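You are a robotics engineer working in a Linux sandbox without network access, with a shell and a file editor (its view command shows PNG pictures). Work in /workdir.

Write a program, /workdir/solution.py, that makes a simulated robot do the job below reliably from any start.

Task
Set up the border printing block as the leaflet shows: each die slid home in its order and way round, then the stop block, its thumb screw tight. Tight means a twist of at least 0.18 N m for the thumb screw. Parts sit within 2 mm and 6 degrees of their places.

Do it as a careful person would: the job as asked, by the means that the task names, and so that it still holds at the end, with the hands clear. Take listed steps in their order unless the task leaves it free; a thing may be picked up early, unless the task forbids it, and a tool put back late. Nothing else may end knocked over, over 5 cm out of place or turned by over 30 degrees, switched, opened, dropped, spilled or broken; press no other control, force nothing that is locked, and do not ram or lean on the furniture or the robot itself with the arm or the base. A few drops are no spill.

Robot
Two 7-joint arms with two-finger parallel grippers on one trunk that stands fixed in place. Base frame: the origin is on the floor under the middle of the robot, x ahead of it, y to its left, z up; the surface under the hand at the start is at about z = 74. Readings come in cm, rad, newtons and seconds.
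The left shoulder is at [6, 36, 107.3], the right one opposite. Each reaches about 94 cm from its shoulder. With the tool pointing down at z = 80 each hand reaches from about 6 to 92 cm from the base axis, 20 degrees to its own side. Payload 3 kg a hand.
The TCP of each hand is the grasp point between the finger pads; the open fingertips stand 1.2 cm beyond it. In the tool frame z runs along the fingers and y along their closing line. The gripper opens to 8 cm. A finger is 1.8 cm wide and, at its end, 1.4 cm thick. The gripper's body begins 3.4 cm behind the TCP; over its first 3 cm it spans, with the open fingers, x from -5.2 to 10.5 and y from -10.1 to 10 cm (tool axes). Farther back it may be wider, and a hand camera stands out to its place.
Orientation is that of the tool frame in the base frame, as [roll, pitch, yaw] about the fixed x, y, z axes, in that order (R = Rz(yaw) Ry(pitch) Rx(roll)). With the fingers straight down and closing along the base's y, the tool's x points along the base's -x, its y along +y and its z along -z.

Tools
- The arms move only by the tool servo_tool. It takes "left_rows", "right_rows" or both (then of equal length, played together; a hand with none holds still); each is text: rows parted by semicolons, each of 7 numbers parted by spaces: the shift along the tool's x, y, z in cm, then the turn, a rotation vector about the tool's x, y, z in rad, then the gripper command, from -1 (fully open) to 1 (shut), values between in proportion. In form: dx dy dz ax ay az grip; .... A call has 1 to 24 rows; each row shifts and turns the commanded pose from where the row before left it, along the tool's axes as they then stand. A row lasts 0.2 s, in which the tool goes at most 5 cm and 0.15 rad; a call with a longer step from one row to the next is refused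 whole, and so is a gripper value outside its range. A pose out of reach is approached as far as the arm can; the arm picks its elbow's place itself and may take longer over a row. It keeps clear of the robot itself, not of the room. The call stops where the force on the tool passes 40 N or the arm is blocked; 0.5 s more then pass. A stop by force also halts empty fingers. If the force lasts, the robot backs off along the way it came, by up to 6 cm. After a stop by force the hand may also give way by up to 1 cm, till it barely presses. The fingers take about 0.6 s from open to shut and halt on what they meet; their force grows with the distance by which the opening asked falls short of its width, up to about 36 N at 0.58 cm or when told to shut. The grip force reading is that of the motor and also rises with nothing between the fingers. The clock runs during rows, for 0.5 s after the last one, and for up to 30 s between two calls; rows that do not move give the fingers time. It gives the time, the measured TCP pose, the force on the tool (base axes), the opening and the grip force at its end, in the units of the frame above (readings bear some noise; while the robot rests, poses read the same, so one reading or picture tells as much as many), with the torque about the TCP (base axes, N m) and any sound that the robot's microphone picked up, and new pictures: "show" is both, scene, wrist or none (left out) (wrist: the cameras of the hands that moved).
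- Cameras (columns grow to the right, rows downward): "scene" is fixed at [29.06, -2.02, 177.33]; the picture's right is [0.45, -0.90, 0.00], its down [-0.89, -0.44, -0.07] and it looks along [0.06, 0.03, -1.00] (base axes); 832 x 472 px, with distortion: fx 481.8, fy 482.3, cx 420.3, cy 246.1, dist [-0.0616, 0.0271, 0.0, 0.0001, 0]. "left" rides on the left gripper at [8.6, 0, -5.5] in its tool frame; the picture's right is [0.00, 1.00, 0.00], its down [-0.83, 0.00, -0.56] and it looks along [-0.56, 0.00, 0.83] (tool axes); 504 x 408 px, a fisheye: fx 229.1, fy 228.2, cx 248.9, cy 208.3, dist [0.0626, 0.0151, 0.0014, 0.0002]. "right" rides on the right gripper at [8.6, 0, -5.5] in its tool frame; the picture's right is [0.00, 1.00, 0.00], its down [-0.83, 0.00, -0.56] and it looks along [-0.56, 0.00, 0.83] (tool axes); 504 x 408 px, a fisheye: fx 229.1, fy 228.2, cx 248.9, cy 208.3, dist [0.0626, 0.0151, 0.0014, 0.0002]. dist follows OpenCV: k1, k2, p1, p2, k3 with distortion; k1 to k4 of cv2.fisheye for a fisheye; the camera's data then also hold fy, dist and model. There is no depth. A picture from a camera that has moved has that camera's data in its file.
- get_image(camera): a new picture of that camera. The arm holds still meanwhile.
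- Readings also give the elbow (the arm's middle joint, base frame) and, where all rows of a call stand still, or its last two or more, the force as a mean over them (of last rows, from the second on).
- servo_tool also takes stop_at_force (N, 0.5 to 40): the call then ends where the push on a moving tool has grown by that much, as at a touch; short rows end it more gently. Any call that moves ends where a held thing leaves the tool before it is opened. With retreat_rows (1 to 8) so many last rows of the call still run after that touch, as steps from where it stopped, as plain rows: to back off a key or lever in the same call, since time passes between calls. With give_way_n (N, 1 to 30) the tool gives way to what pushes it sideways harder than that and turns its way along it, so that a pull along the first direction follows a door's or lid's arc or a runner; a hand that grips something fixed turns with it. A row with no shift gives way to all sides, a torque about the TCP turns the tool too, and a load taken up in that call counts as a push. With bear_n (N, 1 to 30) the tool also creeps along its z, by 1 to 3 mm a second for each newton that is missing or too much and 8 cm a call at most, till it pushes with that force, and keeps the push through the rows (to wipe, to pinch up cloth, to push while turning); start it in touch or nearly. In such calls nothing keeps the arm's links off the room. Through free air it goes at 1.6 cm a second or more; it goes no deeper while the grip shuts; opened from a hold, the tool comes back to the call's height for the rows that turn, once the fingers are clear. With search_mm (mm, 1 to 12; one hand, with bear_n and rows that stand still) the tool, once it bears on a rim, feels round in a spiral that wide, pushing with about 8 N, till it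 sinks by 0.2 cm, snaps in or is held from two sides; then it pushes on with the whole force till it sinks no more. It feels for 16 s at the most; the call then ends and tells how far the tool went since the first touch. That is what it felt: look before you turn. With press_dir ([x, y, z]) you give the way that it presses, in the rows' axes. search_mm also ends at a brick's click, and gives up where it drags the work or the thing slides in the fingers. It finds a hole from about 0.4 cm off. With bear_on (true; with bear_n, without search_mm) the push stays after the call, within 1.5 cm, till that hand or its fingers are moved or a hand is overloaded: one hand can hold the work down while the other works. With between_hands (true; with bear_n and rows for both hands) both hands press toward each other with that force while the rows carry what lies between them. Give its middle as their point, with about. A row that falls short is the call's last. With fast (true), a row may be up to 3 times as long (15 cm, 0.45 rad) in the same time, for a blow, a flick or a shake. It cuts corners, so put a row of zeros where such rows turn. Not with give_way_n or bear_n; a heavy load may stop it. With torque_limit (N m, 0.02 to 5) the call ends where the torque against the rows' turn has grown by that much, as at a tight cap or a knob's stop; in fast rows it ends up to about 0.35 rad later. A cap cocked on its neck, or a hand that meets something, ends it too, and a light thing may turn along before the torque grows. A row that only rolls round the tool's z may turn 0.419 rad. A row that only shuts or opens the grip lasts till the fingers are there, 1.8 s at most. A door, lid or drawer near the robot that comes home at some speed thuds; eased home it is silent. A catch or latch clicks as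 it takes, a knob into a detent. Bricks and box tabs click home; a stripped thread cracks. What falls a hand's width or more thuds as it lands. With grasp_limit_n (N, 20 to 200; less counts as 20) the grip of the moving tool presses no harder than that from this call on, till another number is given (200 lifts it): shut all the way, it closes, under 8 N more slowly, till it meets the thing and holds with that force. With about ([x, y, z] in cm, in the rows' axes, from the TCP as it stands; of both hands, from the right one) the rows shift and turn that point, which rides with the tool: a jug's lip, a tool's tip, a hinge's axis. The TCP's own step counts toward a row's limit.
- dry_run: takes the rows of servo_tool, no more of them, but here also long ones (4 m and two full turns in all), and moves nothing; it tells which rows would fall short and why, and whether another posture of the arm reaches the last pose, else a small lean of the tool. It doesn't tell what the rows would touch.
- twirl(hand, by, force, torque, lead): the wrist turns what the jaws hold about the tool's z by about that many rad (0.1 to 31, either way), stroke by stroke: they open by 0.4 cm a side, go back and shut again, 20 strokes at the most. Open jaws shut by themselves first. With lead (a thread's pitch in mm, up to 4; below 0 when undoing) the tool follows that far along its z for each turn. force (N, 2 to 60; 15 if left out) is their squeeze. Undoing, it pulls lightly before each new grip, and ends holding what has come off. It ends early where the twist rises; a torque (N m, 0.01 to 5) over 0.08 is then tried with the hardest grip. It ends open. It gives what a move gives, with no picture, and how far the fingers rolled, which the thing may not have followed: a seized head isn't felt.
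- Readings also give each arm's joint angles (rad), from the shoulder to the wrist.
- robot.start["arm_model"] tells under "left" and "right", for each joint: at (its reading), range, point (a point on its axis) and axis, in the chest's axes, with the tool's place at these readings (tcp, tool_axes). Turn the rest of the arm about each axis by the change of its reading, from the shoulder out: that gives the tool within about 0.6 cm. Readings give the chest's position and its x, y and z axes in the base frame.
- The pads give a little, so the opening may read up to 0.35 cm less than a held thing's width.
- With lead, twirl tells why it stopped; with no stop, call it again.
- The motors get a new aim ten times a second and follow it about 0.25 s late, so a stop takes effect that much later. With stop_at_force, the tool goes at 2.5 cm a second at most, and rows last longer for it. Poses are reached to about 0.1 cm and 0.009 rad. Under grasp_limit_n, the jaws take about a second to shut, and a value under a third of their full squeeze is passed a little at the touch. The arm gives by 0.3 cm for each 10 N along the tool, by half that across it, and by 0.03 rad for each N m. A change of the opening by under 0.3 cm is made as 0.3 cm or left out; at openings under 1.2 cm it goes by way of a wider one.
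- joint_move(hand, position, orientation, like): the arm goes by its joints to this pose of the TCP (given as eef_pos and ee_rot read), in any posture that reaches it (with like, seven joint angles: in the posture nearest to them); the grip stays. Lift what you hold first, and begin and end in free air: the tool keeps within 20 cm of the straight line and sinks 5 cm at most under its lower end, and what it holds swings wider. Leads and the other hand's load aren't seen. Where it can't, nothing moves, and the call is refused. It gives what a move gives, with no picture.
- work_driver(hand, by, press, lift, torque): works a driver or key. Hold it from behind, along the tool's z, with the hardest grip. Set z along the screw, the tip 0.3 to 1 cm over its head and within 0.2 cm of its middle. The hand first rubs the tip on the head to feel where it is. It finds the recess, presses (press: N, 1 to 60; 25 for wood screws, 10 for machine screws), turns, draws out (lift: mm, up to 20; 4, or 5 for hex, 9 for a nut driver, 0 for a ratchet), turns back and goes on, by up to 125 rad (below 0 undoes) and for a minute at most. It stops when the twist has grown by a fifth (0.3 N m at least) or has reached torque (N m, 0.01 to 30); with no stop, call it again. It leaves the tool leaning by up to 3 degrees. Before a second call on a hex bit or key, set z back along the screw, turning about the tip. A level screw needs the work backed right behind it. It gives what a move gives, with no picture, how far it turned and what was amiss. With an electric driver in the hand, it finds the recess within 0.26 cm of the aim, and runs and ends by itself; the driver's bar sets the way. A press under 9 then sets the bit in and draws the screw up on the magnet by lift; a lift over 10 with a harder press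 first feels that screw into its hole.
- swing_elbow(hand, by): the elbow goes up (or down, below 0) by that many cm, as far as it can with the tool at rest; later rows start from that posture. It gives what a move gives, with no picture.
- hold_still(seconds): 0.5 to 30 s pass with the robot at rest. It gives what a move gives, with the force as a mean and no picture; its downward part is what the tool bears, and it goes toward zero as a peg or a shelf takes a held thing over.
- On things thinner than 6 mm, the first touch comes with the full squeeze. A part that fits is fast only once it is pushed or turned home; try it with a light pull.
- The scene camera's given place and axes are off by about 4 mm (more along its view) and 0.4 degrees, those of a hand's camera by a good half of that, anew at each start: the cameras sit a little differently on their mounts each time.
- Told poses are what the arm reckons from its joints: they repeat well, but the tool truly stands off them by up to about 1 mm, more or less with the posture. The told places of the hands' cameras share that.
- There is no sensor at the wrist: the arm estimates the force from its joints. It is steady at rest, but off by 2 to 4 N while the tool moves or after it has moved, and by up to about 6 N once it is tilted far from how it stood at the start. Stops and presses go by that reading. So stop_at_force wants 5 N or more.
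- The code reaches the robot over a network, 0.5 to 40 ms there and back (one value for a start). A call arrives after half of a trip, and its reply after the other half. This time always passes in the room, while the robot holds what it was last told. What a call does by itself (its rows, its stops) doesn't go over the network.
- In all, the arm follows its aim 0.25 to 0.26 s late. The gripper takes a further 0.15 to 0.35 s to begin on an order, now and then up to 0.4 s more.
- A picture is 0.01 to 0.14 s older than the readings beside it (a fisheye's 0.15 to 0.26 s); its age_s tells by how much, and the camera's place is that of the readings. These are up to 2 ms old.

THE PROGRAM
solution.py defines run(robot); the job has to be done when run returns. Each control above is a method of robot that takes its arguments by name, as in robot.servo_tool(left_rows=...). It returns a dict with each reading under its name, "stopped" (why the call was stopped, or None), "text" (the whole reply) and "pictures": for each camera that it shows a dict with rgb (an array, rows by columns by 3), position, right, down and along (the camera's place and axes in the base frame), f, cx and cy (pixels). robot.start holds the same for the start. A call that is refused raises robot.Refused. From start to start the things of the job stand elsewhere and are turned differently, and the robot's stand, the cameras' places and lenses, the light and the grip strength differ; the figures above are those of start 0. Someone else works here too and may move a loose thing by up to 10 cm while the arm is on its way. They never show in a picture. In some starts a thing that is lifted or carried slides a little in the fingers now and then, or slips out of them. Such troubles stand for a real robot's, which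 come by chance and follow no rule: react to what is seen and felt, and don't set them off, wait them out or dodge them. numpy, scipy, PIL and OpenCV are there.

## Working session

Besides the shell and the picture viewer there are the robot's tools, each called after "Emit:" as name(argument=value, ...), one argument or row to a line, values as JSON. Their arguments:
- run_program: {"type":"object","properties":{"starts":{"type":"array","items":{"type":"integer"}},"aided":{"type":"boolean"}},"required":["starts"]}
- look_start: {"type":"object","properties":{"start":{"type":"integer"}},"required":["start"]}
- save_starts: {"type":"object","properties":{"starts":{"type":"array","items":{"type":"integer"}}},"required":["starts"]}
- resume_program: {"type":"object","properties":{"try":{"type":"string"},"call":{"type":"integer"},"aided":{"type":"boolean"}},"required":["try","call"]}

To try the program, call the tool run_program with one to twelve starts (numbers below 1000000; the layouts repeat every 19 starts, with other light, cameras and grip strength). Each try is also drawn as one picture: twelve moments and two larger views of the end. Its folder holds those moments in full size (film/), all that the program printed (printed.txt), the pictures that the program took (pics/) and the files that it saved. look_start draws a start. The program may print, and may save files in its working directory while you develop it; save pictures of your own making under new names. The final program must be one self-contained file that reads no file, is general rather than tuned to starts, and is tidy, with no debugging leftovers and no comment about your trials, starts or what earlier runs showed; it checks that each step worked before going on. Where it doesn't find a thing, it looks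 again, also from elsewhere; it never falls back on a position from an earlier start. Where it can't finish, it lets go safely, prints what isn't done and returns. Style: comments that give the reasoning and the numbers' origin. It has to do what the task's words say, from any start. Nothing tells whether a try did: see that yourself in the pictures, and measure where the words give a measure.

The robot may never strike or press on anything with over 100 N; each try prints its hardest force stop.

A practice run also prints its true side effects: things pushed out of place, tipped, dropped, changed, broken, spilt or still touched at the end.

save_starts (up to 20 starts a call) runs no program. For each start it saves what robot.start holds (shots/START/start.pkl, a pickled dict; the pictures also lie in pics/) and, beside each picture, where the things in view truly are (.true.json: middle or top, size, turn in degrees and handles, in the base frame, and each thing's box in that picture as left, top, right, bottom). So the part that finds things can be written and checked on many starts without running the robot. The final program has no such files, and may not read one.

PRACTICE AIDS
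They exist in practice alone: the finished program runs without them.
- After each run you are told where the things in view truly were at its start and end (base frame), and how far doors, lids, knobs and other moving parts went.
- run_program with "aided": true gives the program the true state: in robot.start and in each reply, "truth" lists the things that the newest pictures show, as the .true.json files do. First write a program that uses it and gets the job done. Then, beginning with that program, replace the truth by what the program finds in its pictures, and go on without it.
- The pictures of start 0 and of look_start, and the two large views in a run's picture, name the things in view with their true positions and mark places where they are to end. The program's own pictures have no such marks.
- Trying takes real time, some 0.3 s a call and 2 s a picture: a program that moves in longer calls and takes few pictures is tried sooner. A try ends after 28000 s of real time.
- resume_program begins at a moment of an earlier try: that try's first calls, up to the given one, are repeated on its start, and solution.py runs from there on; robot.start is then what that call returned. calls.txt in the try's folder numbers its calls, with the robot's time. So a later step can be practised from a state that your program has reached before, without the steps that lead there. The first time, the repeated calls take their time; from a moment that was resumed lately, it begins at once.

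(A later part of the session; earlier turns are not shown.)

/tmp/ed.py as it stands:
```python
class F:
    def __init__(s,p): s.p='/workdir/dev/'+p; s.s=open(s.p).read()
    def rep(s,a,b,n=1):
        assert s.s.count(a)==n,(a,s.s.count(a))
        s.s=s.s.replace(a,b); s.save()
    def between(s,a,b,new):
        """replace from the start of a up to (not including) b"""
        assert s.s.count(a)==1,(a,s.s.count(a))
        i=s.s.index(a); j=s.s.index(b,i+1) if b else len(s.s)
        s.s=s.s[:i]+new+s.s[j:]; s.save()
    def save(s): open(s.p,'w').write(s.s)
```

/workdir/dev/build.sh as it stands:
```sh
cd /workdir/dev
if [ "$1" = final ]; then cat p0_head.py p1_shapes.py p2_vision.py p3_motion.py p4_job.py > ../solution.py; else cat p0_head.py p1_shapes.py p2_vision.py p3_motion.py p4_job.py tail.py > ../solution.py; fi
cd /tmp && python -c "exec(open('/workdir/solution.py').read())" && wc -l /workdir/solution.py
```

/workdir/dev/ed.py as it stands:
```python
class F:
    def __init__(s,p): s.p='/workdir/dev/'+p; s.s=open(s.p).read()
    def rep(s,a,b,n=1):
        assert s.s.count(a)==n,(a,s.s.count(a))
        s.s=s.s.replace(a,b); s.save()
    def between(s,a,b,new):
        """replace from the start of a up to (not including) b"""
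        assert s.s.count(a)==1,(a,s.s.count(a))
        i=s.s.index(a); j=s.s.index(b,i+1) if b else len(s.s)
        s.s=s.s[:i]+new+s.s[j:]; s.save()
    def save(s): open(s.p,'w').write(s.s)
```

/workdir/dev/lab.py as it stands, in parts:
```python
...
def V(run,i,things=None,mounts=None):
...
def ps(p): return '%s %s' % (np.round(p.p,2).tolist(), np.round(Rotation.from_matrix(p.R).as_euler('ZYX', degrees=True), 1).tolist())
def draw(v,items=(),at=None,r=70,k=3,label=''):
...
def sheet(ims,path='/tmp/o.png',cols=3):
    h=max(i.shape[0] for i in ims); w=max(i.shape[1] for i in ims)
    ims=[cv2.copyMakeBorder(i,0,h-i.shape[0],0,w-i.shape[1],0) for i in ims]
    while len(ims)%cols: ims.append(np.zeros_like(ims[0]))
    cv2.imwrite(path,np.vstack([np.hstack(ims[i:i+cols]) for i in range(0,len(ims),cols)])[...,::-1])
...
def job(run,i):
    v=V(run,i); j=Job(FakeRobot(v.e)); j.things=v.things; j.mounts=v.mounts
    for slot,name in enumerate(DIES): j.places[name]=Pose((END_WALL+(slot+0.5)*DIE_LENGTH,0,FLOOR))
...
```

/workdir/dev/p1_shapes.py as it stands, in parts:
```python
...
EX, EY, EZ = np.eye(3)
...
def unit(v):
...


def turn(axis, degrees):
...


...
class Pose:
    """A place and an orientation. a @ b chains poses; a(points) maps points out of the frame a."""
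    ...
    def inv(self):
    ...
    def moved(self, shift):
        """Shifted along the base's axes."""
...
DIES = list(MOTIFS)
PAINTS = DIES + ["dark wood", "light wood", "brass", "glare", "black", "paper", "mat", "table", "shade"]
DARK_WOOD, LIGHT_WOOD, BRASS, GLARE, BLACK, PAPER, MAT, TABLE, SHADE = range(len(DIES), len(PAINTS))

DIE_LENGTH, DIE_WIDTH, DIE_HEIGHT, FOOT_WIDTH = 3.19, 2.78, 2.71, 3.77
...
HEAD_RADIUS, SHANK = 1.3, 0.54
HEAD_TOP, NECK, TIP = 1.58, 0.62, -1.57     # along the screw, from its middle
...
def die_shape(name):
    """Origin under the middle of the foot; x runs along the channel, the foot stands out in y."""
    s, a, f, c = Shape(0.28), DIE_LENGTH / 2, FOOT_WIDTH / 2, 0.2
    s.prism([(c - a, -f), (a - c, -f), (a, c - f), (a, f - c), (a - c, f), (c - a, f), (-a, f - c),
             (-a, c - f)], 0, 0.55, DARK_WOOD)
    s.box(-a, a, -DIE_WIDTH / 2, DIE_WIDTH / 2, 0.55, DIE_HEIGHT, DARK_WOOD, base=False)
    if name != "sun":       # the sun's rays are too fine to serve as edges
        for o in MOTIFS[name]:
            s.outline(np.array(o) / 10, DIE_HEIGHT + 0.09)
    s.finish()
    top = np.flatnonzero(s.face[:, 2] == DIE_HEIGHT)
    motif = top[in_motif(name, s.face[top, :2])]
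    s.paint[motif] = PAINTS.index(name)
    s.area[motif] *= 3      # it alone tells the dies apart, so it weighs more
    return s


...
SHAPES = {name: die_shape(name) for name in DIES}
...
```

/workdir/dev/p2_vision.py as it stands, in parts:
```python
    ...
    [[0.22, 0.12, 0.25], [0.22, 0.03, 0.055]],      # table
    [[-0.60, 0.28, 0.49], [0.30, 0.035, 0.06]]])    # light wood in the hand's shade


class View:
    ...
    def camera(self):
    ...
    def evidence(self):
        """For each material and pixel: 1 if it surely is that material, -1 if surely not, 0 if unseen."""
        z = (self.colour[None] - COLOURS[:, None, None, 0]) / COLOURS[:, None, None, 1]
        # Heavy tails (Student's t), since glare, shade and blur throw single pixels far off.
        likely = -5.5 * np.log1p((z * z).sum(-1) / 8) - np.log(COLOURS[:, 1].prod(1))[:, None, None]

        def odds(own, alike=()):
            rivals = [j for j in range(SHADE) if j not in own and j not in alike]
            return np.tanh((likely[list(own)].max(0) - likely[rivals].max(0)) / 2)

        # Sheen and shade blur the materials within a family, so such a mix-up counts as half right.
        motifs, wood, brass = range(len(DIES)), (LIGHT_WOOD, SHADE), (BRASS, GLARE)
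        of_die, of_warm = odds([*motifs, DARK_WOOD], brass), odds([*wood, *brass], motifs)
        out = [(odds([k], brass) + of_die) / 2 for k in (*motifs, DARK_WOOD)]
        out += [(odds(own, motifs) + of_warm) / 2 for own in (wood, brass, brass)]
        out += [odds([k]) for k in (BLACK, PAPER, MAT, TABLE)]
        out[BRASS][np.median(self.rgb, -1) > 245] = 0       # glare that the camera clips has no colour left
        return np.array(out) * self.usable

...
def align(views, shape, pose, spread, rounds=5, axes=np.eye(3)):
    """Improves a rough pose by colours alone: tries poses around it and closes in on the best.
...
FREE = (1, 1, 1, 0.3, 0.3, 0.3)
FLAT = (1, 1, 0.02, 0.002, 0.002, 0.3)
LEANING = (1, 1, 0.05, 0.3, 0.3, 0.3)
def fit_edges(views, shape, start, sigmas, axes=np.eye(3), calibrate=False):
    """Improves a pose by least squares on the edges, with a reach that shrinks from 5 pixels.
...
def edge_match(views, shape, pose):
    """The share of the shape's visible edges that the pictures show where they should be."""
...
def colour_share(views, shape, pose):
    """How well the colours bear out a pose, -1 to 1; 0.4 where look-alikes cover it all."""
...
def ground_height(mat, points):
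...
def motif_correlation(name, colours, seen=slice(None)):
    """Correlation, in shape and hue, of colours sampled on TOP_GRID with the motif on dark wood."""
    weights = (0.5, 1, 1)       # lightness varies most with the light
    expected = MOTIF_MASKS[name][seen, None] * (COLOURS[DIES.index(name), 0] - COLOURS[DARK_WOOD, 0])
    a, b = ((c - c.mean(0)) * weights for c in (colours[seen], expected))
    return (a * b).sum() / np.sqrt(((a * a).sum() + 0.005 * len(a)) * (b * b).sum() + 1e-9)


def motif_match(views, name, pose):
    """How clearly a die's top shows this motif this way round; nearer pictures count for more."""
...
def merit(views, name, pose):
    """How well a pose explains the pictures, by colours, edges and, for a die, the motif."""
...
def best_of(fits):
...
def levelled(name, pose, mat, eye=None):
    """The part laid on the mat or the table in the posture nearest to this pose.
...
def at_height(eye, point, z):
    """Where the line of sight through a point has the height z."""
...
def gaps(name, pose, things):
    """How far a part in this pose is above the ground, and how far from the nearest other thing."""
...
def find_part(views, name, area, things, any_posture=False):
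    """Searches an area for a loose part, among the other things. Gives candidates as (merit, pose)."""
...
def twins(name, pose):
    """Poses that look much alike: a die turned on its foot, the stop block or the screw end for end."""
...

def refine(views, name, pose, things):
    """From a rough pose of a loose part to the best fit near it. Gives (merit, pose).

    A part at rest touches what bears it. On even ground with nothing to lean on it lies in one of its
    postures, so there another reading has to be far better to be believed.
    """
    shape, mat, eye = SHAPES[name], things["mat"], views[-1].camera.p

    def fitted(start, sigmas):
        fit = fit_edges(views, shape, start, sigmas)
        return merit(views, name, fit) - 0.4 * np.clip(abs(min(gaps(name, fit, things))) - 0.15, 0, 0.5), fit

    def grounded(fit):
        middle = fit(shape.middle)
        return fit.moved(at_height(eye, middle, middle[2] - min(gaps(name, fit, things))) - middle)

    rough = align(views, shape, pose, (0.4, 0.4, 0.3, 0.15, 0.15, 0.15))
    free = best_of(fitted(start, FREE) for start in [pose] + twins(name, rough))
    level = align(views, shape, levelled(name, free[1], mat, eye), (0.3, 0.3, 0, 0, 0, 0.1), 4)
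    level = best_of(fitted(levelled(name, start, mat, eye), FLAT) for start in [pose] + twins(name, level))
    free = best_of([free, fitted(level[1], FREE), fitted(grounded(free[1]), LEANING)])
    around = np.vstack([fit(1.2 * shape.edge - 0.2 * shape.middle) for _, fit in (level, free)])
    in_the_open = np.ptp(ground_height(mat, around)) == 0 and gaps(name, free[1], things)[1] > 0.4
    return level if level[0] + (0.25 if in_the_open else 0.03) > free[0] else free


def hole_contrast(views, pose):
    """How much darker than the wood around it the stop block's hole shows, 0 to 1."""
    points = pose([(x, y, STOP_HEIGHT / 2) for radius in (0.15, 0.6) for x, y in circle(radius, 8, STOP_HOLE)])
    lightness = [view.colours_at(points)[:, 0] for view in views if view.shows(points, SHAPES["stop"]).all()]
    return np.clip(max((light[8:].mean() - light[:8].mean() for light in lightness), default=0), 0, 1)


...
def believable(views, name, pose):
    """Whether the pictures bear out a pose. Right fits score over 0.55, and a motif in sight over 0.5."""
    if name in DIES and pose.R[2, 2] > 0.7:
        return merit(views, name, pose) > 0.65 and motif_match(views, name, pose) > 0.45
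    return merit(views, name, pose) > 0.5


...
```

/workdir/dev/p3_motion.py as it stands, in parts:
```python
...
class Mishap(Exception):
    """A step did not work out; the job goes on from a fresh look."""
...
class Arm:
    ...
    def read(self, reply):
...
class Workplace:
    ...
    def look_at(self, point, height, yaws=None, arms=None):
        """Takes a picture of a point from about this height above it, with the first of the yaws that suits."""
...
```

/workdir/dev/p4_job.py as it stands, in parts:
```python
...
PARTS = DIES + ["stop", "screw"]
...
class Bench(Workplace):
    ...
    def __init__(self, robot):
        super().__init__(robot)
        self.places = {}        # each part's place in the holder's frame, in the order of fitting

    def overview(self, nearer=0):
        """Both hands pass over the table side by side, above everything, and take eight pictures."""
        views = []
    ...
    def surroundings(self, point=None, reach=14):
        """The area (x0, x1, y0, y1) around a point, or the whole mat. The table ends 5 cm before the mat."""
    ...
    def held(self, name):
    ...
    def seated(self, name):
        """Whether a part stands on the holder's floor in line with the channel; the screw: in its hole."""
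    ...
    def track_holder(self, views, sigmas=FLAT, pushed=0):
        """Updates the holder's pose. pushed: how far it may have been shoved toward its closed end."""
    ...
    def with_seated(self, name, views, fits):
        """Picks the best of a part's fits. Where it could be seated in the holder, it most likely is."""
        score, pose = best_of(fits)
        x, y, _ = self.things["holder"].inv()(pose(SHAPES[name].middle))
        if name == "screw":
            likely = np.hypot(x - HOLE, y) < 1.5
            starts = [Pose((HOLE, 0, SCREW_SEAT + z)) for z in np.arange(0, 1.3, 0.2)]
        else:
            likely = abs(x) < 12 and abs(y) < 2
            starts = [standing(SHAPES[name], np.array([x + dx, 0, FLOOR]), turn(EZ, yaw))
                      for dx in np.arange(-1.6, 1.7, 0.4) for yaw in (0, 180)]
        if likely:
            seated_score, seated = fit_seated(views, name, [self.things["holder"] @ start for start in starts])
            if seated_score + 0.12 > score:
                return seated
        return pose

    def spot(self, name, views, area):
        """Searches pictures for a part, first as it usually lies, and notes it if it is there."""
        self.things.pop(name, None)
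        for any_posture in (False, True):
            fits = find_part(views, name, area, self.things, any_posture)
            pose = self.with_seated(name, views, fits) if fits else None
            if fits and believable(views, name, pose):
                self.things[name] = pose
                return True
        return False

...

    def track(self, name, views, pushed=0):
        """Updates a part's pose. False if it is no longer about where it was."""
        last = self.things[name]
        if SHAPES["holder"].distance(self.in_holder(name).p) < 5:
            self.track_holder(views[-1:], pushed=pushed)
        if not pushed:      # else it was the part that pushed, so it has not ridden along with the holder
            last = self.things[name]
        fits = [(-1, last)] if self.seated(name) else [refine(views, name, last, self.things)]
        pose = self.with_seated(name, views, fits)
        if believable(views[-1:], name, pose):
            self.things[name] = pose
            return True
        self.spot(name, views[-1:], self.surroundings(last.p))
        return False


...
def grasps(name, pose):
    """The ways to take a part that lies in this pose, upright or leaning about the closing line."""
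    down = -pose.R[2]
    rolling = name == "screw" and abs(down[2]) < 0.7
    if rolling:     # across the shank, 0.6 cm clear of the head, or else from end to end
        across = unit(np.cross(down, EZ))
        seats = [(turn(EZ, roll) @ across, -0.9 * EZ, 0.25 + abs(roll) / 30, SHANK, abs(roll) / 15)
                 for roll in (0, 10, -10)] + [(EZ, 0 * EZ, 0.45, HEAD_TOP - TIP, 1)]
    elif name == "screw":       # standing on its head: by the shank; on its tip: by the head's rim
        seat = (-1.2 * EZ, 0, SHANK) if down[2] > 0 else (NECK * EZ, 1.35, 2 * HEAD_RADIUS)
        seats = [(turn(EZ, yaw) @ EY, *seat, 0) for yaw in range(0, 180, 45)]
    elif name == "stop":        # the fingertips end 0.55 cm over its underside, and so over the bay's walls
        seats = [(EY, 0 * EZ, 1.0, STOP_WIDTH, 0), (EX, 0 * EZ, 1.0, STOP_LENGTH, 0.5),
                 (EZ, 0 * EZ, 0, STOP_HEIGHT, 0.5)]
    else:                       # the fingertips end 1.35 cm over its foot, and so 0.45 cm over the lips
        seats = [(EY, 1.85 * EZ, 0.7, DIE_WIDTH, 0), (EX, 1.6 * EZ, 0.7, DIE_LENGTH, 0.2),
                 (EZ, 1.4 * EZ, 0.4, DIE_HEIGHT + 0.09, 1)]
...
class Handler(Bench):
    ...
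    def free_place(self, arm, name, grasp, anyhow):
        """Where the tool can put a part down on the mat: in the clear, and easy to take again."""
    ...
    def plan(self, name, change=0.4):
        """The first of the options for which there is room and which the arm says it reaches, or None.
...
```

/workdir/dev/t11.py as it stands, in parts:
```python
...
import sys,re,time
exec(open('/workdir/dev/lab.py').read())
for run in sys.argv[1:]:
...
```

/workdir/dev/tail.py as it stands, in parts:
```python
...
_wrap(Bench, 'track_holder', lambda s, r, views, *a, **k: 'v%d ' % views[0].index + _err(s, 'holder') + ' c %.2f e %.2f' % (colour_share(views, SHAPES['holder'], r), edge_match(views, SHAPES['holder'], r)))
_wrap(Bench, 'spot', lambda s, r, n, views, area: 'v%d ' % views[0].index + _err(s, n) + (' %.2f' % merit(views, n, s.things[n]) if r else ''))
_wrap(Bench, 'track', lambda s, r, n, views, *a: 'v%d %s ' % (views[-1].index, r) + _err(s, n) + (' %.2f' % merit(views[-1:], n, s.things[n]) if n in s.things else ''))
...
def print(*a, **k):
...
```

```bash
cd /workdir; python - <<'E'
exec(open('/workdir/dev/ed.py').read())
f=F('p1_shapes.py')
f.rep('''PAINTS = DIES + ["dark wood", "light wood", "brass", "glare", "black", "paper", "mat", "table", "shade"]
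DARK_WOOD, LIGHT_WOOD, BRASS, GLARE, BLACK, PAPER, MAT, TABLE, SHADE = range(len(DIES), len(PAINTS))
''','''# Materials are numbered, the colours of the motifs first.
DARK_WOOD, LIGHT_WOOD, BRASS, GLARE, BLACK, PAPER, MAT, TABLE, SHADE, SHEEN = range(len(DIES), len(DIES) + 10)
''')
f.rep("PAINTS.index(name)","DIES.index(name)")
f=F('p2_vision.py')
f.rep('''    [[-0.60, 0.28, 0.49], [0.30, 0.035, 0.06]]])    # light wood in the hand's shade
''','''    [[-0.60, 0.28, 0.49], [0.30, 0.035, 0.06]],     # light wood in the hand's shade
    [[-0.48, 0.28, 0.28], [0.17, 0.045, 0.07]]])    # dark wood with the sheen of the lamps
''')
f.rep('''        motifs, wood, brass = range(len(DIES)), (LIGHT_WOOD, SHADE), (BRASS, GLARE)
        of_die, of_warm = odds([*motifs, DARK_WOOD], brass), odds([*wood, *brass], motifs)
        out = [(odds([k], brass) + of_die) / 2 for k in (*motifs, DARK_WOOD)]
        out += [(odds(own, motifs) + of_warm) / 2 for own in (wood, brass, brass)]
''','''        motifs, dark, light, brass = range(len(DIES)), (DARK_WOOD, SHEEN), (LIGHT_WOOD, SHADE), (BRASS, GLARE)
        of_die, of_warm = odds([*motifs, *dark], brass), odds([*light, *brass], motifs)
        out = [(odds(own, brass) + of_die) / 2 for own in (*zip(motifs), dark)]
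        out += [(odds(own, motifs) + of_warm) / 2 for own in (light, brass, brass)]
''')
f.rep('''    if name in DIES and pose.R[2, 2] > 0.7:
        return merit(views, name, pose) > 0.65 and motif_match(views, name, pose) > 0.45
''','''    if name in DIES and pose.R[2, 2] > 0.7:
        rivals = (motif_match(views, other, twin) for other in DIES if other != name for twin in twins(other, pose))
        return merit(views, name, pose) > 0.65 and motif_match(views, name, pose) > max(0.45, *rivals)
''')
f=F('p4_job.py')
f.between('    def spot(self','    def track(self','''    def spot(self, name, views, area, passes=(False, True)):
        """Searches pictures for a part, first as it usually lies, and notes it if it is there."""
        self.things.pop(name, None)
        for any_posture in passes:
            fits = find_part(views, name, area, self.things, any_posture)
            pose = self.with_seated(name, views, fits) if fits else None
            if fits and believable(views, name, pose):
                self.things[name] = pose
                return True
        return False

    def survey(self, views=None):
        """Finds all the loose parts anew. A fallen die may hide its motif, so the upright ones come first."""
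        if views is None:
            views = self.overview()
            self.track_holder(views)
        loose = [name for name in PARTS if not self.seated(name) and not self.held(name)]
        for name in loose:
            self.things.pop(name, None)
        for any_posture, name in itertools.product((False, True), loose):
            if name not in self.things:
                self.spot(name, views, self.surroundings(reach=10), [any_posture])

    def search(self, name):
        """Looks for a lost part over the whole table from above, and then patch by patch from close by.

        What it sees from afar may be a look-alike, so every second time the patches are gone through anyway.
        """
        self.survey()
        self.searches[name] += 1
        if self.searches[name] % 2 == 0:
            self.things.pop(name, None)
        for y, x in itertools.product((-10, 10), (-28, -9, 9, 28)):
            if name in self.things:
                return
            point = self.things["mat"]((x * np.sign(y), y, 0))
            views = [self.look_at(point, height, yaws) for height, yaws in ((14, None), (12, [90, -90, 0]))]
            self.spot(name, views, self.surroundings(point, 20))
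        if name not in self.things:
            raise Mishap(f"the {name} is not to be found")

''')
f.rep('''in the order of fitting

''','''in the order of fitting
        self.searches = collections.Counter()

''')
f.rep('''    if rolling:     # across the shank, 0.6 cm clear of the head, or else from end to end
        across = unit(np.cross(down, EZ))
        seats = [(turn(EZ, roll) @ across, -0.9 * EZ, 0.25 + abs(roll) / 30, SHANK, abs(roll) / 15)
                 for roll in (0, 10, -10)] + [(EZ, 0 * EZ, 0.45, HEAD_TOP - TIP, 1)]
''','''    if rolling:     # across the shank, 0.6 cm clear of the head; or else across the head, or from end to end
        across = unit(np.cross(down, EZ))
        seats = [(turn(EZ, roll) @ across, -0.9 * EZ, 0.25 + abs(roll) / 30, SHANK, abs(roll) / 15)
                 for roll in (0, 10, -10)]
        seats += [(across, SHAPES[name].middle, 0.3, 2 * HEAD_RADIUS, 0.5), (EZ, 0 * EZ, 0.45, HEAD_TOP - TIP, 1)]
''')
f=F('tail.py')
f.rep("lambda s, r, n, views, area: 'v%d '","lambda s, r, n, views, *a: 'v%d '")
E
grep -n PAINTS dev/p*.py; cat > /tmp/a.py <<'E'
exec(open('/workdir/dev/lab.py').read())
import time
run='020_start59'
c=np.array([46.2,3.3,76.4])
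j,v=job(run,43); last=j.things.pop('fish')
print(j.spot('fish',[v],j.surroundings(last.p)))
p=j.things.get('fish')
if p: print(ps(p),np.round(p(SHAPES['fish'].middle)-c,1),'c %.2f e %.2f m %.2f'%(colour_share([v],SHAPES['fish'],p),edge_match([v],SHAPES['fish'],p),motif_match([v],'fish',p)))
j,v=job(run,44); t=time.time(); views=[V(run,i,j.things) for i in range(44,52)]; j.survey(views); print(time.time()-t)
for n in PARTS: print(n, n in j.things and (ps(j.things[n]), merit(views,n,j.things[n])))
pl=j.plan('fish'); print(pl and (pl.arm.name,pl.cost,pl.later,ps(pl.part@pl.grasp.tool)))
for run,i in (('020_start57',74),('020_start58',75)):
    j,v=job(run,i); pl=j.plan('screw'); print(pl and (pl.arm.name,pl.cost,pl.later,pl.grasp.width,ps(pl.part@pl.grasp.tool)))
    tool=j.free_place(pl.arm,'screw',pl.grasp.tool.inv(),True); print(ps(tool),ps(tool@pl.grasp.tool.inv()))
E
python /tmp/a.py
```

```text
True
[46.71, 3.67, 77.61] [-55.5, 0.5, 169.9] [ 0.3  0.2 -0.2] c 0.77 e 0.22 m 0.00
95.23218107223511
lotus ('[64.6, 15.16, 76.21] [-89.1, 0.0, -0.1]', np.float64(1.024572487657185))
fish ('[47.59, 3.96, 76.4] [41.6, 90.0, -161.9]', np.float64(1.1285910367964243))
elephant ('[59.14, -14.37, 74.8] [-0.5, -0.0, 0.0]', np.float64(1.093459132193528))
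leaf ('[75.91, 8.33, 74.8] [-16.8, -0.0, -0.0]', np.float64(1.0766644022491296))
sun ('[48.31, 38.91, 74.8] [-71.0, 0.0, 0.0]', np.float64(1.046515508145519))
stop ('[46.25, -8.41, 75.53] [7.2, -0.0, -0.0]', np.float64(0.9004362403507755))
screw ('[59.25, 37.05, 76.08] [42.1, 90.0, -5.9]', np.float64(0.6286218345978185))
('right', np.float64(6.0), None, '[45.89, 3.22, 77.1] [-156.5, 0.0, 180.0]')
('right', np.float64(6.5), None, 2.6, '[38.54, 0.38, 76.42] [179.1, -25.0, -180.0]')
[39.47, 0.2, 76.36] [-87.8, 0.0, -180.0] [39.42, 1.3, 76.06] [2.2, 90.0, 90.0]
('left', np.float64(6.5), None, 2.6, '[48.86, 2.06, 76.42] [100.9, -25.0, 180.0]')
[44.92, 0.86, 76.29] [2.9, 0.0, 180.0] [43.83, 0.81, 75.99] [92.9, 90.0, 90.0]
```

```bash
cd /workdir; python - <<'E'
exec(open('/workdir/dev/ed.py').read())
f=F('p2_vision.py')
f.between('def refine(','def hole_contrast(','''def fit_resting(views, name, start, sigmas, things):
    """An edge fit as (merit, pose). A part at rest touches what bears it, so hovering or sinking in costs."""
    fit = fit_edges(views, SHAPES[name], start, sigmas)
    return merit(views, name, fit) - 0.4 * np.clip(abs(min(gaps(name, fit, things))) - 0.15, 0, 0.5), fit


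def refine(views, name, pose, things):
    """From a rough pose of a loose part to the best fit near it. Gives (merit, pose).

    On even ground with nothing to lean on, a part lies in one of its postures, so there another reading
    has to be far better to be believed.
    """
    shape, mat, eye = SHAPES[name], things["mat"], views[-1].camera.p

    def fitted(start, sigmas):
        return fit_resting(views, name, start, sigmas, things)

    def grounded(fit):
        middle = fit(shape.middle)
        return fit.moved(at_height(eye, middle, middle[2] - min(gaps(name, fit, things))) - middle)

    rough = align(views, shape, pose, (0.4, 0.4, 0.3, 0.15, 0.15, 0.15))
    free = best_of(fitted(start, FREE) for start in [pose] + twins(name, rough))
    level = align(views, shape, levelled(name, free[1], mat, eye), (0.3, 0.3, 0, 0, 0, 0.1), 4)
    level = best_of(fitted(levelled(name, start, mat, eye), FLAT) for start in [pose] + twins(name, level))
    free = best_of([free, fitted(level[1], FREE), fitted(grounded(free[1]), LEANING)])
    around = np.vstack([fit(1.2 * shape.edge - 0.2 * shape.middle) for _, fit in (level, free)])
    in_the_open = np.ptp(ground_height(mat, around)) == 0 and gaps(name, free[1], things)[1] > 0.4
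    return level if level[0] + (0.25 if in_the_open else 0.03) > free[0] else free


def overturn(views, name, pose, things):
    """A die is nearly a cube, so one that may have fallen over is tried in all 24 turns of a cube."""
    shape, fits = SHAPES[name], []
    for R in Rotation.create_group("O").as_matrix():
        start = pose @ Pose(shape.middle, R) @ Pose(-shape.middle)
        start = align(views, shape, levelled(name, start, things["mat"], views[-1].camera.p), (0.3, 0.3, 0, 0, 0, 0.15), 3)
        fits.append(fit_resting(views, name, start, FLAT, things))
    return refine(views, name, best_of(fits)[1], things)


''')
f=F('p4_job.py')
f.rep('''        """Picks the best of a part's fits. Where it could be seated in the holder, it most likely is."""
        score, pose = best_of(fits)
''','''        """Picks the best of a part's fits. Where it could be seated in the holder, it most likely is."""
        score, pose = best_of(fits)
        if name in DIES and score > 0.2 and (score < 0.85 or pose.R[2, 2] < 0.7):       # upright ones score about 1.1
            score, pose = best_of([(score, pose), overturn(views, name, pose, self.things)])
''')
f.rep('''            if fits and believable(views, name, pose):
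''','''            if fits and believable(views, name, pose) and (any_posture or name not in DIES or pose.R[2, 2] > 0.7):
''')
E
python /tmp/a.py | head -5; awk -F'[][ ]' '$2>=10 && $2<=70' runs/020_start52/dev.txt | grep -v JOINTS| cut -c1-150 | head -20
```

```text
True
[47.51, 3.91, 76.39] [66.6, -90.0, -43.0] [ 0.   0.1 -0. ] c 0.79 e 0.35 m 0.00
113.32639980316162
lotus ('[64.6, 15.16, 76.21] [-89.1, 0.0, -0.1]', np.float64(1.024572487657185))
fish ('[47.59, 3.96, 76.4] [38.8, 90.0, -164.7]', np.float64(1.128881958556268))
[18 40] track_holder v8 holder [59.44, -8.99, 74.68] [-90.0, -0.1, 0.0] ERR [-0.06, 0.03, -0.13] yaw -90.0 tilt 0 c 0.71 e 0.38 (0.5s)
[22 44] track_holder v9 holder [59.45, -9.13, 74.75] [-90.0, -0.1, -0.0] ERR [-0.05, -0.1, -0.06] yaw -90.0 tilt 0 c 0.81 e 0.41 (0.5s)
[26 49] track_holder v10 holder [59.61, -9.24, 74.68] [-89.6, -0.0, -0.0] ERR [0.11, -0.22, -0.13] yaw -90.0 tilt 0 c 0.78 e 0.32 (0.4s)
[26 49] calibrate [0.106, 0.038, -0.116, 0.002, 0.001, 0.0] (1.6s)
[30 62] joint_move left [0.29, -0.95, -0.7, 2.77, -0.58, 1.25, -0.92]
[34 66] track_holder v11 holder [59.14, -8.66, 74.83] [-89.7, 0.0, -0.0] ERR [-0.36, 0.37, 0.02] yaw -90.0 tilt 0 c 0.67 e 0.18 (0.4s)
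[38 71] track_holder v12 holder [59.64, -9.15, 74.27] [-90.0, -0.1, 0.1] ERR [0.14, -0.12, -0.54] yaw -90.0 tilt 0 c 0.85 e 0.38 (0.4s)
[42 75] track_holder v13 holder [59.61, -8.85, 74.25] [-90.1, 0.1, 0.1] ERR [0.11, 0.17, -0.56] yaw -90.0 tilt 0 c 0.67 e 0.38 (0.5s)
[47 82] track_holder v14 holder [59.11, -8.65, 74.87] [-89.8, 0.0, -0.0] ERR [-0.39, 0.38, 0.06] yaw -90.0 tilt 0 c 0.65 e 0.18 (0.4s)
[51 86] track_holder v15 holder [59.64, -9.15, 74.28] [-90.0, -0.1, 0.1] ERR [0.14, -0.13, -0.53] yaw -90.0 tilt 0 c 0.85 e 0.35 (0.5s)
[55 91] track_holder v16 holder [59.63, -8.84, 74.24] [-90.1, 0.1, 0.1] ERR [0.13, 0.18, -0.57] yaw -90.0 tilt 0 c 0.67 e 0.38 (0.5s)
[60 98] track_holder v17 holder [59.11, -8.64, 74.88] [-89.8, 0.0, -0.0] ERR [-0.39, 0.39, 0.07] yaw -90.0 tilt 0 c 0.66 e 0.19 (0.7s)
[64 103] track_holder v18 holder [59.62, -9.16, 74.25] [-90.0, -0.1, 0.1] ERR [0.12, -0.13, -0.56] yaw -90.0 tilt 0 c 0.85 e 0.36 (0.5s)
[68 107] track_holder v19 holder [59.63, -8.86, 74.25] [-90.1, 0.1, 0.0] ERR [0.13, 0.16, -0.56] yaw -90.0 tilt 0 c 0.68 e 0.37 (0.5s)
[68 107] PRINT Trouble: the right camera's pictures do not agree
[69 108] recover  (0.0s)
```

```bash
cd /workdir; grep -h calibrate runs/020_*/dev.txt runs/017_*/dev.txt | cut -c1-90 | awk '{printf "%s%s%s ", $4,$5,$6} END {print ""}'; awk -F'[][ ]' '$2>=69 && $2<=125' runs/020_start52/dev.txt | grep -E "holder|calib"| cut -c1-150 | head -12;  awk -F'[][ ]' '$2>=296 && $2<=307 || $2>=480 && $2<=517' runs/020_start52/dev.txt | grep -v JOINTS| cut -c1-170
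```

```text
[0.106,0.038,-0.116, [0.093,0.021,-0.117, [0.133,0.288,-0.392, [0.269,-0.123,-0.216, [0.036,0.067,-0.067, [-0.103,-0.075,-0.289, [0.166,0.087,-0.259, [0.153,-0.142,0.011, [0.208,0.219,-0.075, [0.193,-0.045,0.361, [-0.124,0.17,0.463, [0.201,-0.029,-0.011, [0.108,0.067,-0.141, [0.045,0.005,-0.337, [0.077,-0.162,-0.123, [-0.016,0.009,-0.259, [0.006,-0.173,0.144, [-0.202,0.134,-0.118, [-0.135,-0.201,-0.278, [0.222,0.153,0.168, [0.106,-0.101,-0.157, [-0.195,-0.086,0.134, [0.035,-0.095,-0.166, [-0.068,-0.217,-0.203, [0.115,-0.305,-0.161, [0.156,0.111,-0.239, [-0.148,0.291,0.366, [-0.115,-0.095,-0.324, [0.061,-0.17,-0.136, 
[89 155] track_holder v28 holder [59.47, -8.96, 74.69] [-90.0, -0.1, 0.0] ERR [-0.04, 0.07, -0.12] yaw -90.0 tilt 0 c 0.71 e 0.38 (0.5s)
[93 159] track_holder v29 holder [59.45, -9.16, 74.73] [-90.0, -0.1, 0.0] ERR [-0.05, -0.13, -0.08] yaw -90.0 tilt 0 c 0.81 e 0.42 (0.5s)
[97 164] track_holder v30 holder [59.61, -9.22, 74.69] [-89.7, -0.0, -0.0] ERR [0.11, -0.2, -0.12] yaw -90.0 tilt 0 c 0.78 e 0.31 (0.5s)
[97 164] calibrate [0.093, 0.021, -0.117, 0.001, 0.002, 0.001] (1.7s)
[104 176] track_holder v31 holder [59.17, -8.55, 74.73] [-89.7, 0.0, -0.0] ERR [-0.33, 0.47, -0.08] yaw -90.0 tilt 0 c 0.68 e 0.19 (0.5s)
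[108 180] track_holder v32 holder [59.64, -9.15, 74.27] [-90.0, -0.1, 0.1] ERR [0.14, -0.12, -0.54] yaw -90.0 tilt 0 c 0.85 e 0.37 (0.4s)
[112 184] track_holder v33 holder [59.63, -8.84, 74.27] [-90.1, 0.1, 0.1] ERR [0.13, 0.18, -0.54] yaw -90.0 tilt 0 c 0.60 e 0.38 (0.4s)
[117 191] track_holder v34 holder [59.14, -8.63, 74.85] [-89.8, 0.0, -0.0] ERR [-0.36, 0.39, 0.04] yaw -90.0 tilt 0 c 0.66 e 0.19 (0.4s)
[121 196] track_holder v35 holder [59.64, -9.16, 74.28] [-90.0, -0.1, 0.1] ERR [0.14, -0.13, -0.53] yaw -90.0 tilt 0 c 0.84 e 0.37 (0.4s)
[125 200] track_holder v36 holder [59.64, -8.86, 74.26] [-90.1, 0.1, 0.1] ERR [0.13, 0.16, -0.55] yaw -90.0 tilt 0 c 0.58 e 0.39 (0.4s)
[296 515] track v71 True leaf [42.62, 3.86, 74.8] [54.0, -0.0, -0.0] ERR [-0.08, 0.06, -0.0] yaw 54.0 tilt 0 1.10 (1.2s)
[297 515] plan leaf right direct True cost 1.1 open 5.2 tool [42.62, 3.86, 77.35] [54.0, -0.0, 180.0] (0.1s)
[300 519] track v72 True leaf [42.63, 3.84, 74.79] [54.4, -0.0, -0.0] ERR [-0.08, 0.04, -0.01] yaw 54.0 tilt 0 1.05 (1.5s)
[301 519] plan leaf right direct True cost 1.1 open 5.2 tool [42.62, 3.83, 77.34] [54.4, -0.0, 180.0] (0.0s)
[304 529] grip leaf 2.76 (0.0s)
[306 532] PRINT Trouble: the leaf sits badly in the fingers
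[484 816] check_grasp v104 [-0.92, -0.07, 0.11] [-169.8, -88.6, 170.0] m 0.90 e 0.37 screw ERR [-0.03, -0.01, -0.03] yaw 73.0 tilt 45 (1.0s)
[487 824] grip screw 2.48 (0.0s)
[491 834] hand_over  (1.3s)
[492 834] check_grasp v105 [-0.15, -0.0, 1.88] [180.0, 0.4, -179.5] m 0.82 e 0.37 screw ERR [-0.05, -0.06, 0.04] yaw 73.0 tilt 45 (0.4s)
[495 838] check_grasp v106 [-0.13, 0.01, 1.89] [179.9, 0.8, -179.0] m 0.68 e 0.22 screw ERR [0.02, -0.02, 0.1] yaw 77.0 tilt 1 (0.6s)
[495 838] track_holder v106 holder [59.45, -7.97, 74.8] [-90.7, -0.0, -0.0] ERR [-0.05, 0.05, -0.01] yaw -91.0 tilt 0 c 0.85 e 0.28 (0.3s)
[497 840] check_grasp v107 [-0.12, 0.02, 1.89] [180.0, 0.8, -178.3] m 0.80 e 0.22 screw ERR [-0.04, -0.0, 0.11] yaw 77.0 tilt 1 (0.6s)
[497 840] track_holder v107 holder [59.48, -8.03, 74.8] [-90.6, -0.0, -0.0] ERR [-0.02, -0.0, -0.01] yaw -91.0 tilt 0 c 0.80 e 0.25 (0.2s)
[500 847] STOPPED servo_tool stopped in row 7 (right hand): the force on the tool changed by as much as was asked; the  [[-0.1, 0.4, 0.9], 2.48, [-0.7, 0.7, 0.8], 2.48]
[501 847] check_grasp v108 [-0.76, 0.0, 2.33] [179.9, 6.8, -179.2] m 0.86 e 0.28 screw ERR [0.05, 0.55, -0.33] yaw 77.0 tilt 1 (0.5s)
[501 847] track_holder v108 holder [59.47, -7.99, 74.8] [-90.7, -0.0, -0.0] ERR [-0.03, 0.03, -0.01] yaw -91.0 tilt 0 c 0.79 e 0.27 (0.2s)
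[505 856] STOPPED servo_tool stopped in row 7 (right hand): the force on the tool changed by as much as was asked; the  [[0.1, 0.1, 1.0], 2.48, [-1.7, 0.8, 1.8], 2.48]
[506 856] check_grasp v109 [-0.71, 0.03, 2.32] [180.0, 6.6, -178.0] m 0.85 e 0.26 screw ERR [-0.03, 0.48, -0.42] yaw 77.0 tilt 6 (0.5s)
[506 856] track_holder v109 holder [59.49, -7.98, 74.8] [-90.7, -0.0, 0.0] ERR [-0.01, 0.04, -0.01] yaw -91.0 tilt 0 c 0.76 e 0.26 (0.2s)
[510 865] STOPPED servo_tool stopped in row 8 (right hand): the force on the tool changed by as much as was asked; the  [[0.0, 0.4, 1.0], 2.48, [-0.8, 0.2, 1.6], 2.48]
[511 865] check_grasp v110 [-0.71, 0.05, 2.29] [-180.0, 6.4, -177.7] m 0.86 e 0.27 screw ERR [-0.04, 0.55, -0.39] yaw 77.0 tilt 6 (0.5s)
[511 865] track_holder v110 holder [59.5, -7.98, 74.8] [-90.7, -0.0, -0.0] ERR [-0.0, 0.05, -0.01] yaw -91.0 tilt 0 c 0.82 e 0.26 (0.3s)
[515 874] STOPPED servo_tool stopped in row 7 (right hand): the force on the tool changed by as much as was asked; the  [[-0.1, 0.3, 1.1], 2.48, [-0.9, -0.2, 1.6], 2.48]
[516 874] check_grasp v111 [-0.39, 0.04, 1.97] [-180.0, 6.4, -178.4] m 0.77 e 0.18 screw ERR [-0.06, 0.24, -0.03] yaw 77.0 tilt 6 (0.5s)
[516 874] track_holder v111 holder [59.49, -8.0, 74.8] [-90.7, -0.0, 0.0] ERR [-0.01, 0.03, -0.01] yaw -91.0 tilt 0 c 0.81 e 0.27 (0.2s)
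[517 877] PRINT Trouble: the screw does not go through the stop block
```

```bash
cd /workdir; cat > /tmp/a.py <<'E'
exec(open('/workdir/dev/lab.py').read())
run='020_start52'
ims=[]
v=V(run,73); ims.append(draw(v,[('leaf',v.things['leaf'])],at=v.things['leaf'](SHAPES['leaf'].middle),r=70,k=3)); print(v.e['truth']['leaf'], ps(v.things['leaf']), v.e['tools'][1][2])
for i in (107,108,109,110,111):
    v=V(run,i); t=v.e['truth']; print(i,np.round(v.e['tools'][1][0],2),'screw',t['screw']['centre'],t['screw']['tilt'],'stop',t['stop']['centre'],t['stop']['yaw'], 'bel',ps(v.things['stop']),np.round(v.things['screw'](TIP*EZ),2))
    ims.append(draw(v,[('screw',v.things['screw']),('stop',v.things['stop'])],at=v.things['screw'].p,r=42,k=5))
sheet(ims)
E
python /tmp/a.py
```

```text
{'name': 'leaf die', 'centre': [42.6, 3.9, 82.4], 'size': [3.2, 3.8, 2.9], 'yaw': 54.0, 'tilt': 0, 'foot_top_z': [80.9, 83.8]} [42.6, 3.87, 80.61] [54.6, 0.2, -0.3] 2.76
107 [ 59.34 -18.    81.8 ] screw [59.4, -17.9, 79.8] 1 stop [59.4, -16.3, 76.9] -91.0 bel [59.37, -16.4, 76.93] [-91.4, 0.0, 0.0] [ 59.37 -17.89  78.34]
108 [ 59.38 -17.88  81.11] screw [59.4, -17.7, 79.1] 1 stop [59.4, -16.3, 76.9] -91.0 bel [59.4, -16.39, 76.93] [-91.5, 0.1, 0.0] [ 59.4  -17.77  77.65]
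109 [ 59.35 -17.85  81.27] screw [59.4, -17.9, 79.3] 6 stop [59.4, -16.3, 76.9] -91.0 bel [59.38, -16.35, 76.94] [-90.0, 0.1, 0.0] [ 59.38 -17.77  77.82]
110 [ 59.31 -17.88  81.27] screw [59.4, -18.0, 79.3] 6 stop [59.4, -16.3, 76.9] -91.0 bel [59.38, -16.36, 76.94] [-91.2, 0.1, 0.0] [ 59.36 -17.75  77.69]
111 [ 59.31 -17.93  81.27] screw [59.4, -18.0, 79.3] 6 stop [59.4, -16.3, 76.9] -91.0 bel [59.37, -16.34, 76.95] [-90.4, 0.1, 0.0] [ 59.32 -17.76  77.7 ]
```

View /tmp/o.png

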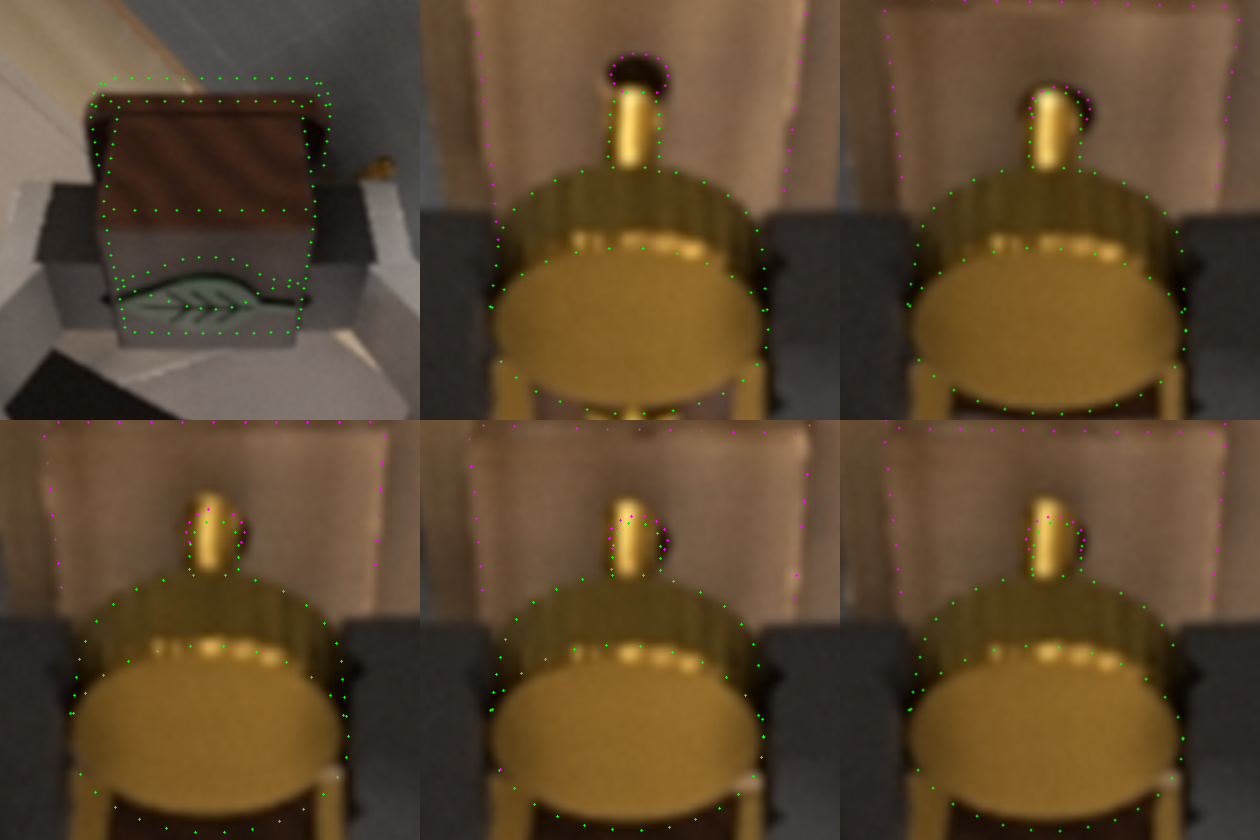

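```bash
cd /workdir; awk -F'[][ ]' '$2>=258 && $2<=272 || $2>=312 && $2<=328' runs/020_start53/dev.txt | grep -v JOINTS| cut -c1-200; echo; awk -F'[][ ]' '$2>=116 && $2<=135' runs/020_start56/dev.txt | grep -v JOINTS| cut -c1-170
```

```text
[260 466] grip sun 2.76 (0.0s)
[261 466] check_grasp v60 [0.17, -0.02, 2.39] [-0.0, 1.4, 179.9] m 0.91 e 0.16 sun ERR [0.13, -0.05, -0.06] yaw 90.0 tilt 0 (0.5s)
[261 466] track_holder v60 holder [44.55, 7.36, 74.8] [-89.8, -0.0, 0.0] ERR [0.05, 0.08, -0.01] yaw -90.0 tilt 0 c 0.77 e 0.26 (0.2s)
[265 474] check_grasp v61 [0.3, -0.02, 2.3] [-0.0, 3.3, -179.9] m 0.96 e 0.17 sun ERR [0.05, -0.15, 0.12] yaw 90.0 tilt 0 (0.5s)
[265 474] track_holder v61 holder [44.55, 7.33, 74.81] [-89.7, -0.0, 0.0] ERR [0.05, 0.05, -0.0] yaw -90.0 tilt 0 c 0.83 e 0.24 (0.6s)
[267 479] STOPPED servo_tool stopped in row 8 (right hand): the force on the tool changed by as much as was asked; the  [[-0.7, 0.5, -0.7], 4.14, [1.2, 1.0, 3.5], 2.76]
[267 479] PRINT Trouble: the sun sticks in the channel
[269 484] recover  (0.0s)
[270 484] plan sun right direct True cost 0.0 open 5.2 tool [44.62, 3.72, 78.89] [-89.9, -3.2, -179.7] (0.0s)
[312 541] check_grasp v70 [-0.05, -0.02, 0.91] [-0.0, -1.4, 180.0] m 0.57 e 0.33 stop ERR [0.08, -0.03, 0.01] yaw -90.0 tilt 2 (0.5s)
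[312 541] track_holder v70 holder [44.63, 7.83, 74.8] [-89.7, -0.0, -0.0] ERR [0.03, 0.06, -0.01] yaw -90.0 tilt 0 c 0.69 e 0.27 (0.2s)
[318 554] grip stop 3.72 (0.0s)
[319 554] check_grasp v71 [0.07, -0.05, 0.9] [-0.1, -1.1, -180.0] m 0.57 e 0.33 stop ERR [0.13, -0.12, 0.13] yaw -89.0 tilt 0 (0.4s)
[319 554] track_holder v71 holder [44.66, 7.83, 74.81] [-89.8, 0.0, -0.0] ERR [0.06, 0.06, -0.0] yaw -90.0 tilt 0 c 0.76 e 0.23 (0.2s)
[322 559] STOPPED servo_tool stopped in row 4 (right hand): the force on the tool changed by as much as was asked; the  [[-1.1, 0.8, -1.1], 4.14, [1.2, -0.1, 2.7], 3.72]
[322 559] PRINT Trouble: the stop sticks in the channel
[323 560] STOPPED servo_tool stopped in row 1 (right hand): the force on the tool passed its limit at 40 N (the reading [[-0.6, 0.8, -0.7], 4.14, [1.5, 0.8, 0.5], 5.13]
[324 564] recover  (0.0s)
[325 564] plan stop right direct True cost 0.0 open 6.2 tool [44.7, -0.92, 77.99] [-89.8, 1.0, -179.9] (0.0s)

[118 224] check_grasp v29 [0.67, -0.02, 2.57] [179.9, -15.6, -179.8] m 1.12 e 0.29 fish ERR [0.08, 0.11, 0.22] yaw -90.0 tilt 2 (0.6s)
[118 224] track_holder v29 holder [54.51, -3.6, 74.83] [-90.0, 0.0, -0.0] ERR [0.21, 0.13, 0.02] yaw -90.0 tilt 0 c 0.82 e 0.24 (0.2s)
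[120 226] check_grasp v30 [0.61, -0.01, 2.57] [180.0, -14.3, -179.8] m 1.06 e 0.24 fish ERR [0.18, 0.11, 0.25] yaw -90.0 tilt 0 (0.5s)
[120 226] track_holder v30 holder [54.48, -3.64, 74.82] [-89.7, -0.1, 0.0] ERR [0.18, 0.09, 0.01] yaw -90.0 tilt 0 c 0.73 e 0.20 (0.2s)
[126 239] grip fish 2.73 (0.0s)
[127 239] check_grasp v31 [0.51, 0.0, 2.36] [179.9, -13.0, -179.7] m 0.77 e 0.16 fish ERR [0.2, 0.13, 0.18] yaw -90.0 tilt 0 (0.8s)
[127 239] PRINT Trouble: the holder is not where it was
[129 246] recover  (0.0s)
[130 246] dry left hand would fall short: row 1, 2, 3 (row 1: joint 1, 2 at its end (1 is at the shoulder); short by 0.3 cm and 0.122 rad; another posture of the arm reac
[134 252] plan fish right direct True cost 0.4 open 5.2 tool [54.49, -11.73, 78.93] [-89.5, -1.9, -179.5] (0.1s)
```

```bash
cd /workdir; cat > solution.py <<'E'
def run(robot):
    r=robot.servo_tool(left_rows='0 0 -0.25 0 0 0 1;0 0 0 0 0 0 1;0 0 0 0 0 0 1')
    print(r['left_ft_force'],r['left_eef_pos'])
    r=robot.servo_tool(left_rows='0 0 0 0 0 0 %f'%(1-4.5/4))
    print(r['stopped'], r['left_ft_force'],r['left_width'])
    for i in range(8):
        r=robot.servo_tool(left_rows='0 0 0.08 0 0 0 %f;0 0 0 0 0 0 %f;0 0 0 0 0 0 %f'%((1-4.5/4,)*3))
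        print(r['left_eef_pos'][2],r['left_ft_force'],end='; ')
E
```

```text
(no output)
```

Emit:
resume_program(
  try="017_start48",
  call=309,
)

```text
start 48: the program ran to its end; ended at 572 s after 10 calls; force stops 0; side effects: bb holder is still touched; picture: runs/021_start48/film.png
truly, at the start (base frame, cm): lotus die middle [43.0, -22.9, 76.2], turned 176.0 degrees; fish die middle [25.5, 19.0, 76.2], turned 81.0 degrees; elephant die middle [42.0, -15.8, 76.2], turned -142.0 degrees; leaf die middle [57.5, 24.4, 76.2], turned 180.0 degrees; sun die middle [58.7, 4.0, 76.1], turned -105.0 degrees; stop block middle [28.4, 2.1, 75.5], turned 179.0 degrees; thumb screw middle [51.2, 10.2, 76.1], turned -84.0 degrees; printing block leaflet middle [75.7, 3.1, 87.3], turned -92.0 degrees; die holder middle [44.5, 6.0, 76.0], turned -90.0 degrees; grey project board middle [41.5, 6.0, 74.4], turned -90.0 degrees; screw rest middle [34.5, 34.0, 75.7], turned -90.0 degrees
truly, at the end (base frame, cm): lotus die middle [44.7, 16.3, 77.6], turned -91.0 degrees; fish die middle [44.7, 13.1, 77.6], turned -91.0 degrees; elephant die middle [44.7, 9.9, 77.6], turned -91.0 degrees; leaf die middle [44.6, 6.7, 77.6], turned -91.0 degrees; sun die middle [44.5, 3.5, 77.6], turned -91.0 degrees; stop block middle [44.5, -1.5, 76.9], turned -91.0 degrees; thumb screw middle [51.5, 10.0, 76.1], turned -29.0 degrees; grey project board middle [41.5, 6.0, 74.4], turned -90.0 degrees; die holder middle [44.6, 7.3, 76.0], turned -91.0 degrees; printing block leaflet middle [75.7, 3.1, 87.3], turned -92.0 degrees; screw rest middle [34.5, 34.0, 75.7], turned -90.0 degrees
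[0.0, -0.8, -1.6] [44.45, -1.48, 78.1]
None [-0.4, -1.0, -0.9] 4.5
78.01 [-0.4, -0.5, -0.4]; 77.92 [-0.3, -0.2, -0.1]; 77.89 [-0.2, -0.8, 2.1]; 77.89 [-0.4, -0.4, 3.2]; 77.89 [-1.2, 0.2, 5.6]; 77.88 [-1.8, 1.0, 8.1]; 77.88 [-1.8, 1.1, 8.0]; 77.88 [-2.5, 1.7, 10.6];
```

```bash
cd /workdir; cat > solution.py <<'E'
def run(robot):
    def go(x,y,z,w,n=1,**k):
        g=1-w/4
        return robot.servo_tool(left_rows=';'.join(['%f %f %f 0 0 0 %f'%(x/n,y/n,z/n,g)]*n+['0 0 0 0 0 0 %f'%g]*2),**k)
    go(0,0,-0.2,0); go(0,0,0,5); go(0,0,-3,5,3); r=go(10,0,0,5,5); print(r['left_eef_pos'])
    for w in (8,4.5,2.8,0.5):
        go(0,0,0,w); r=go(0,0,0,w)
        r=go(0,0,r['left_eef_pos'][2]-76.4,w,5)
        out=[]
        for i in range(8):
            r=go(0,0,0.1,w); out.append((r['left_eef_pos'][2],r['left_ft_force'][2]))
        print(w,r['left_width'],out[2:])
        go(0,0,-2,w,2)
E
```

```text
(no output)
```

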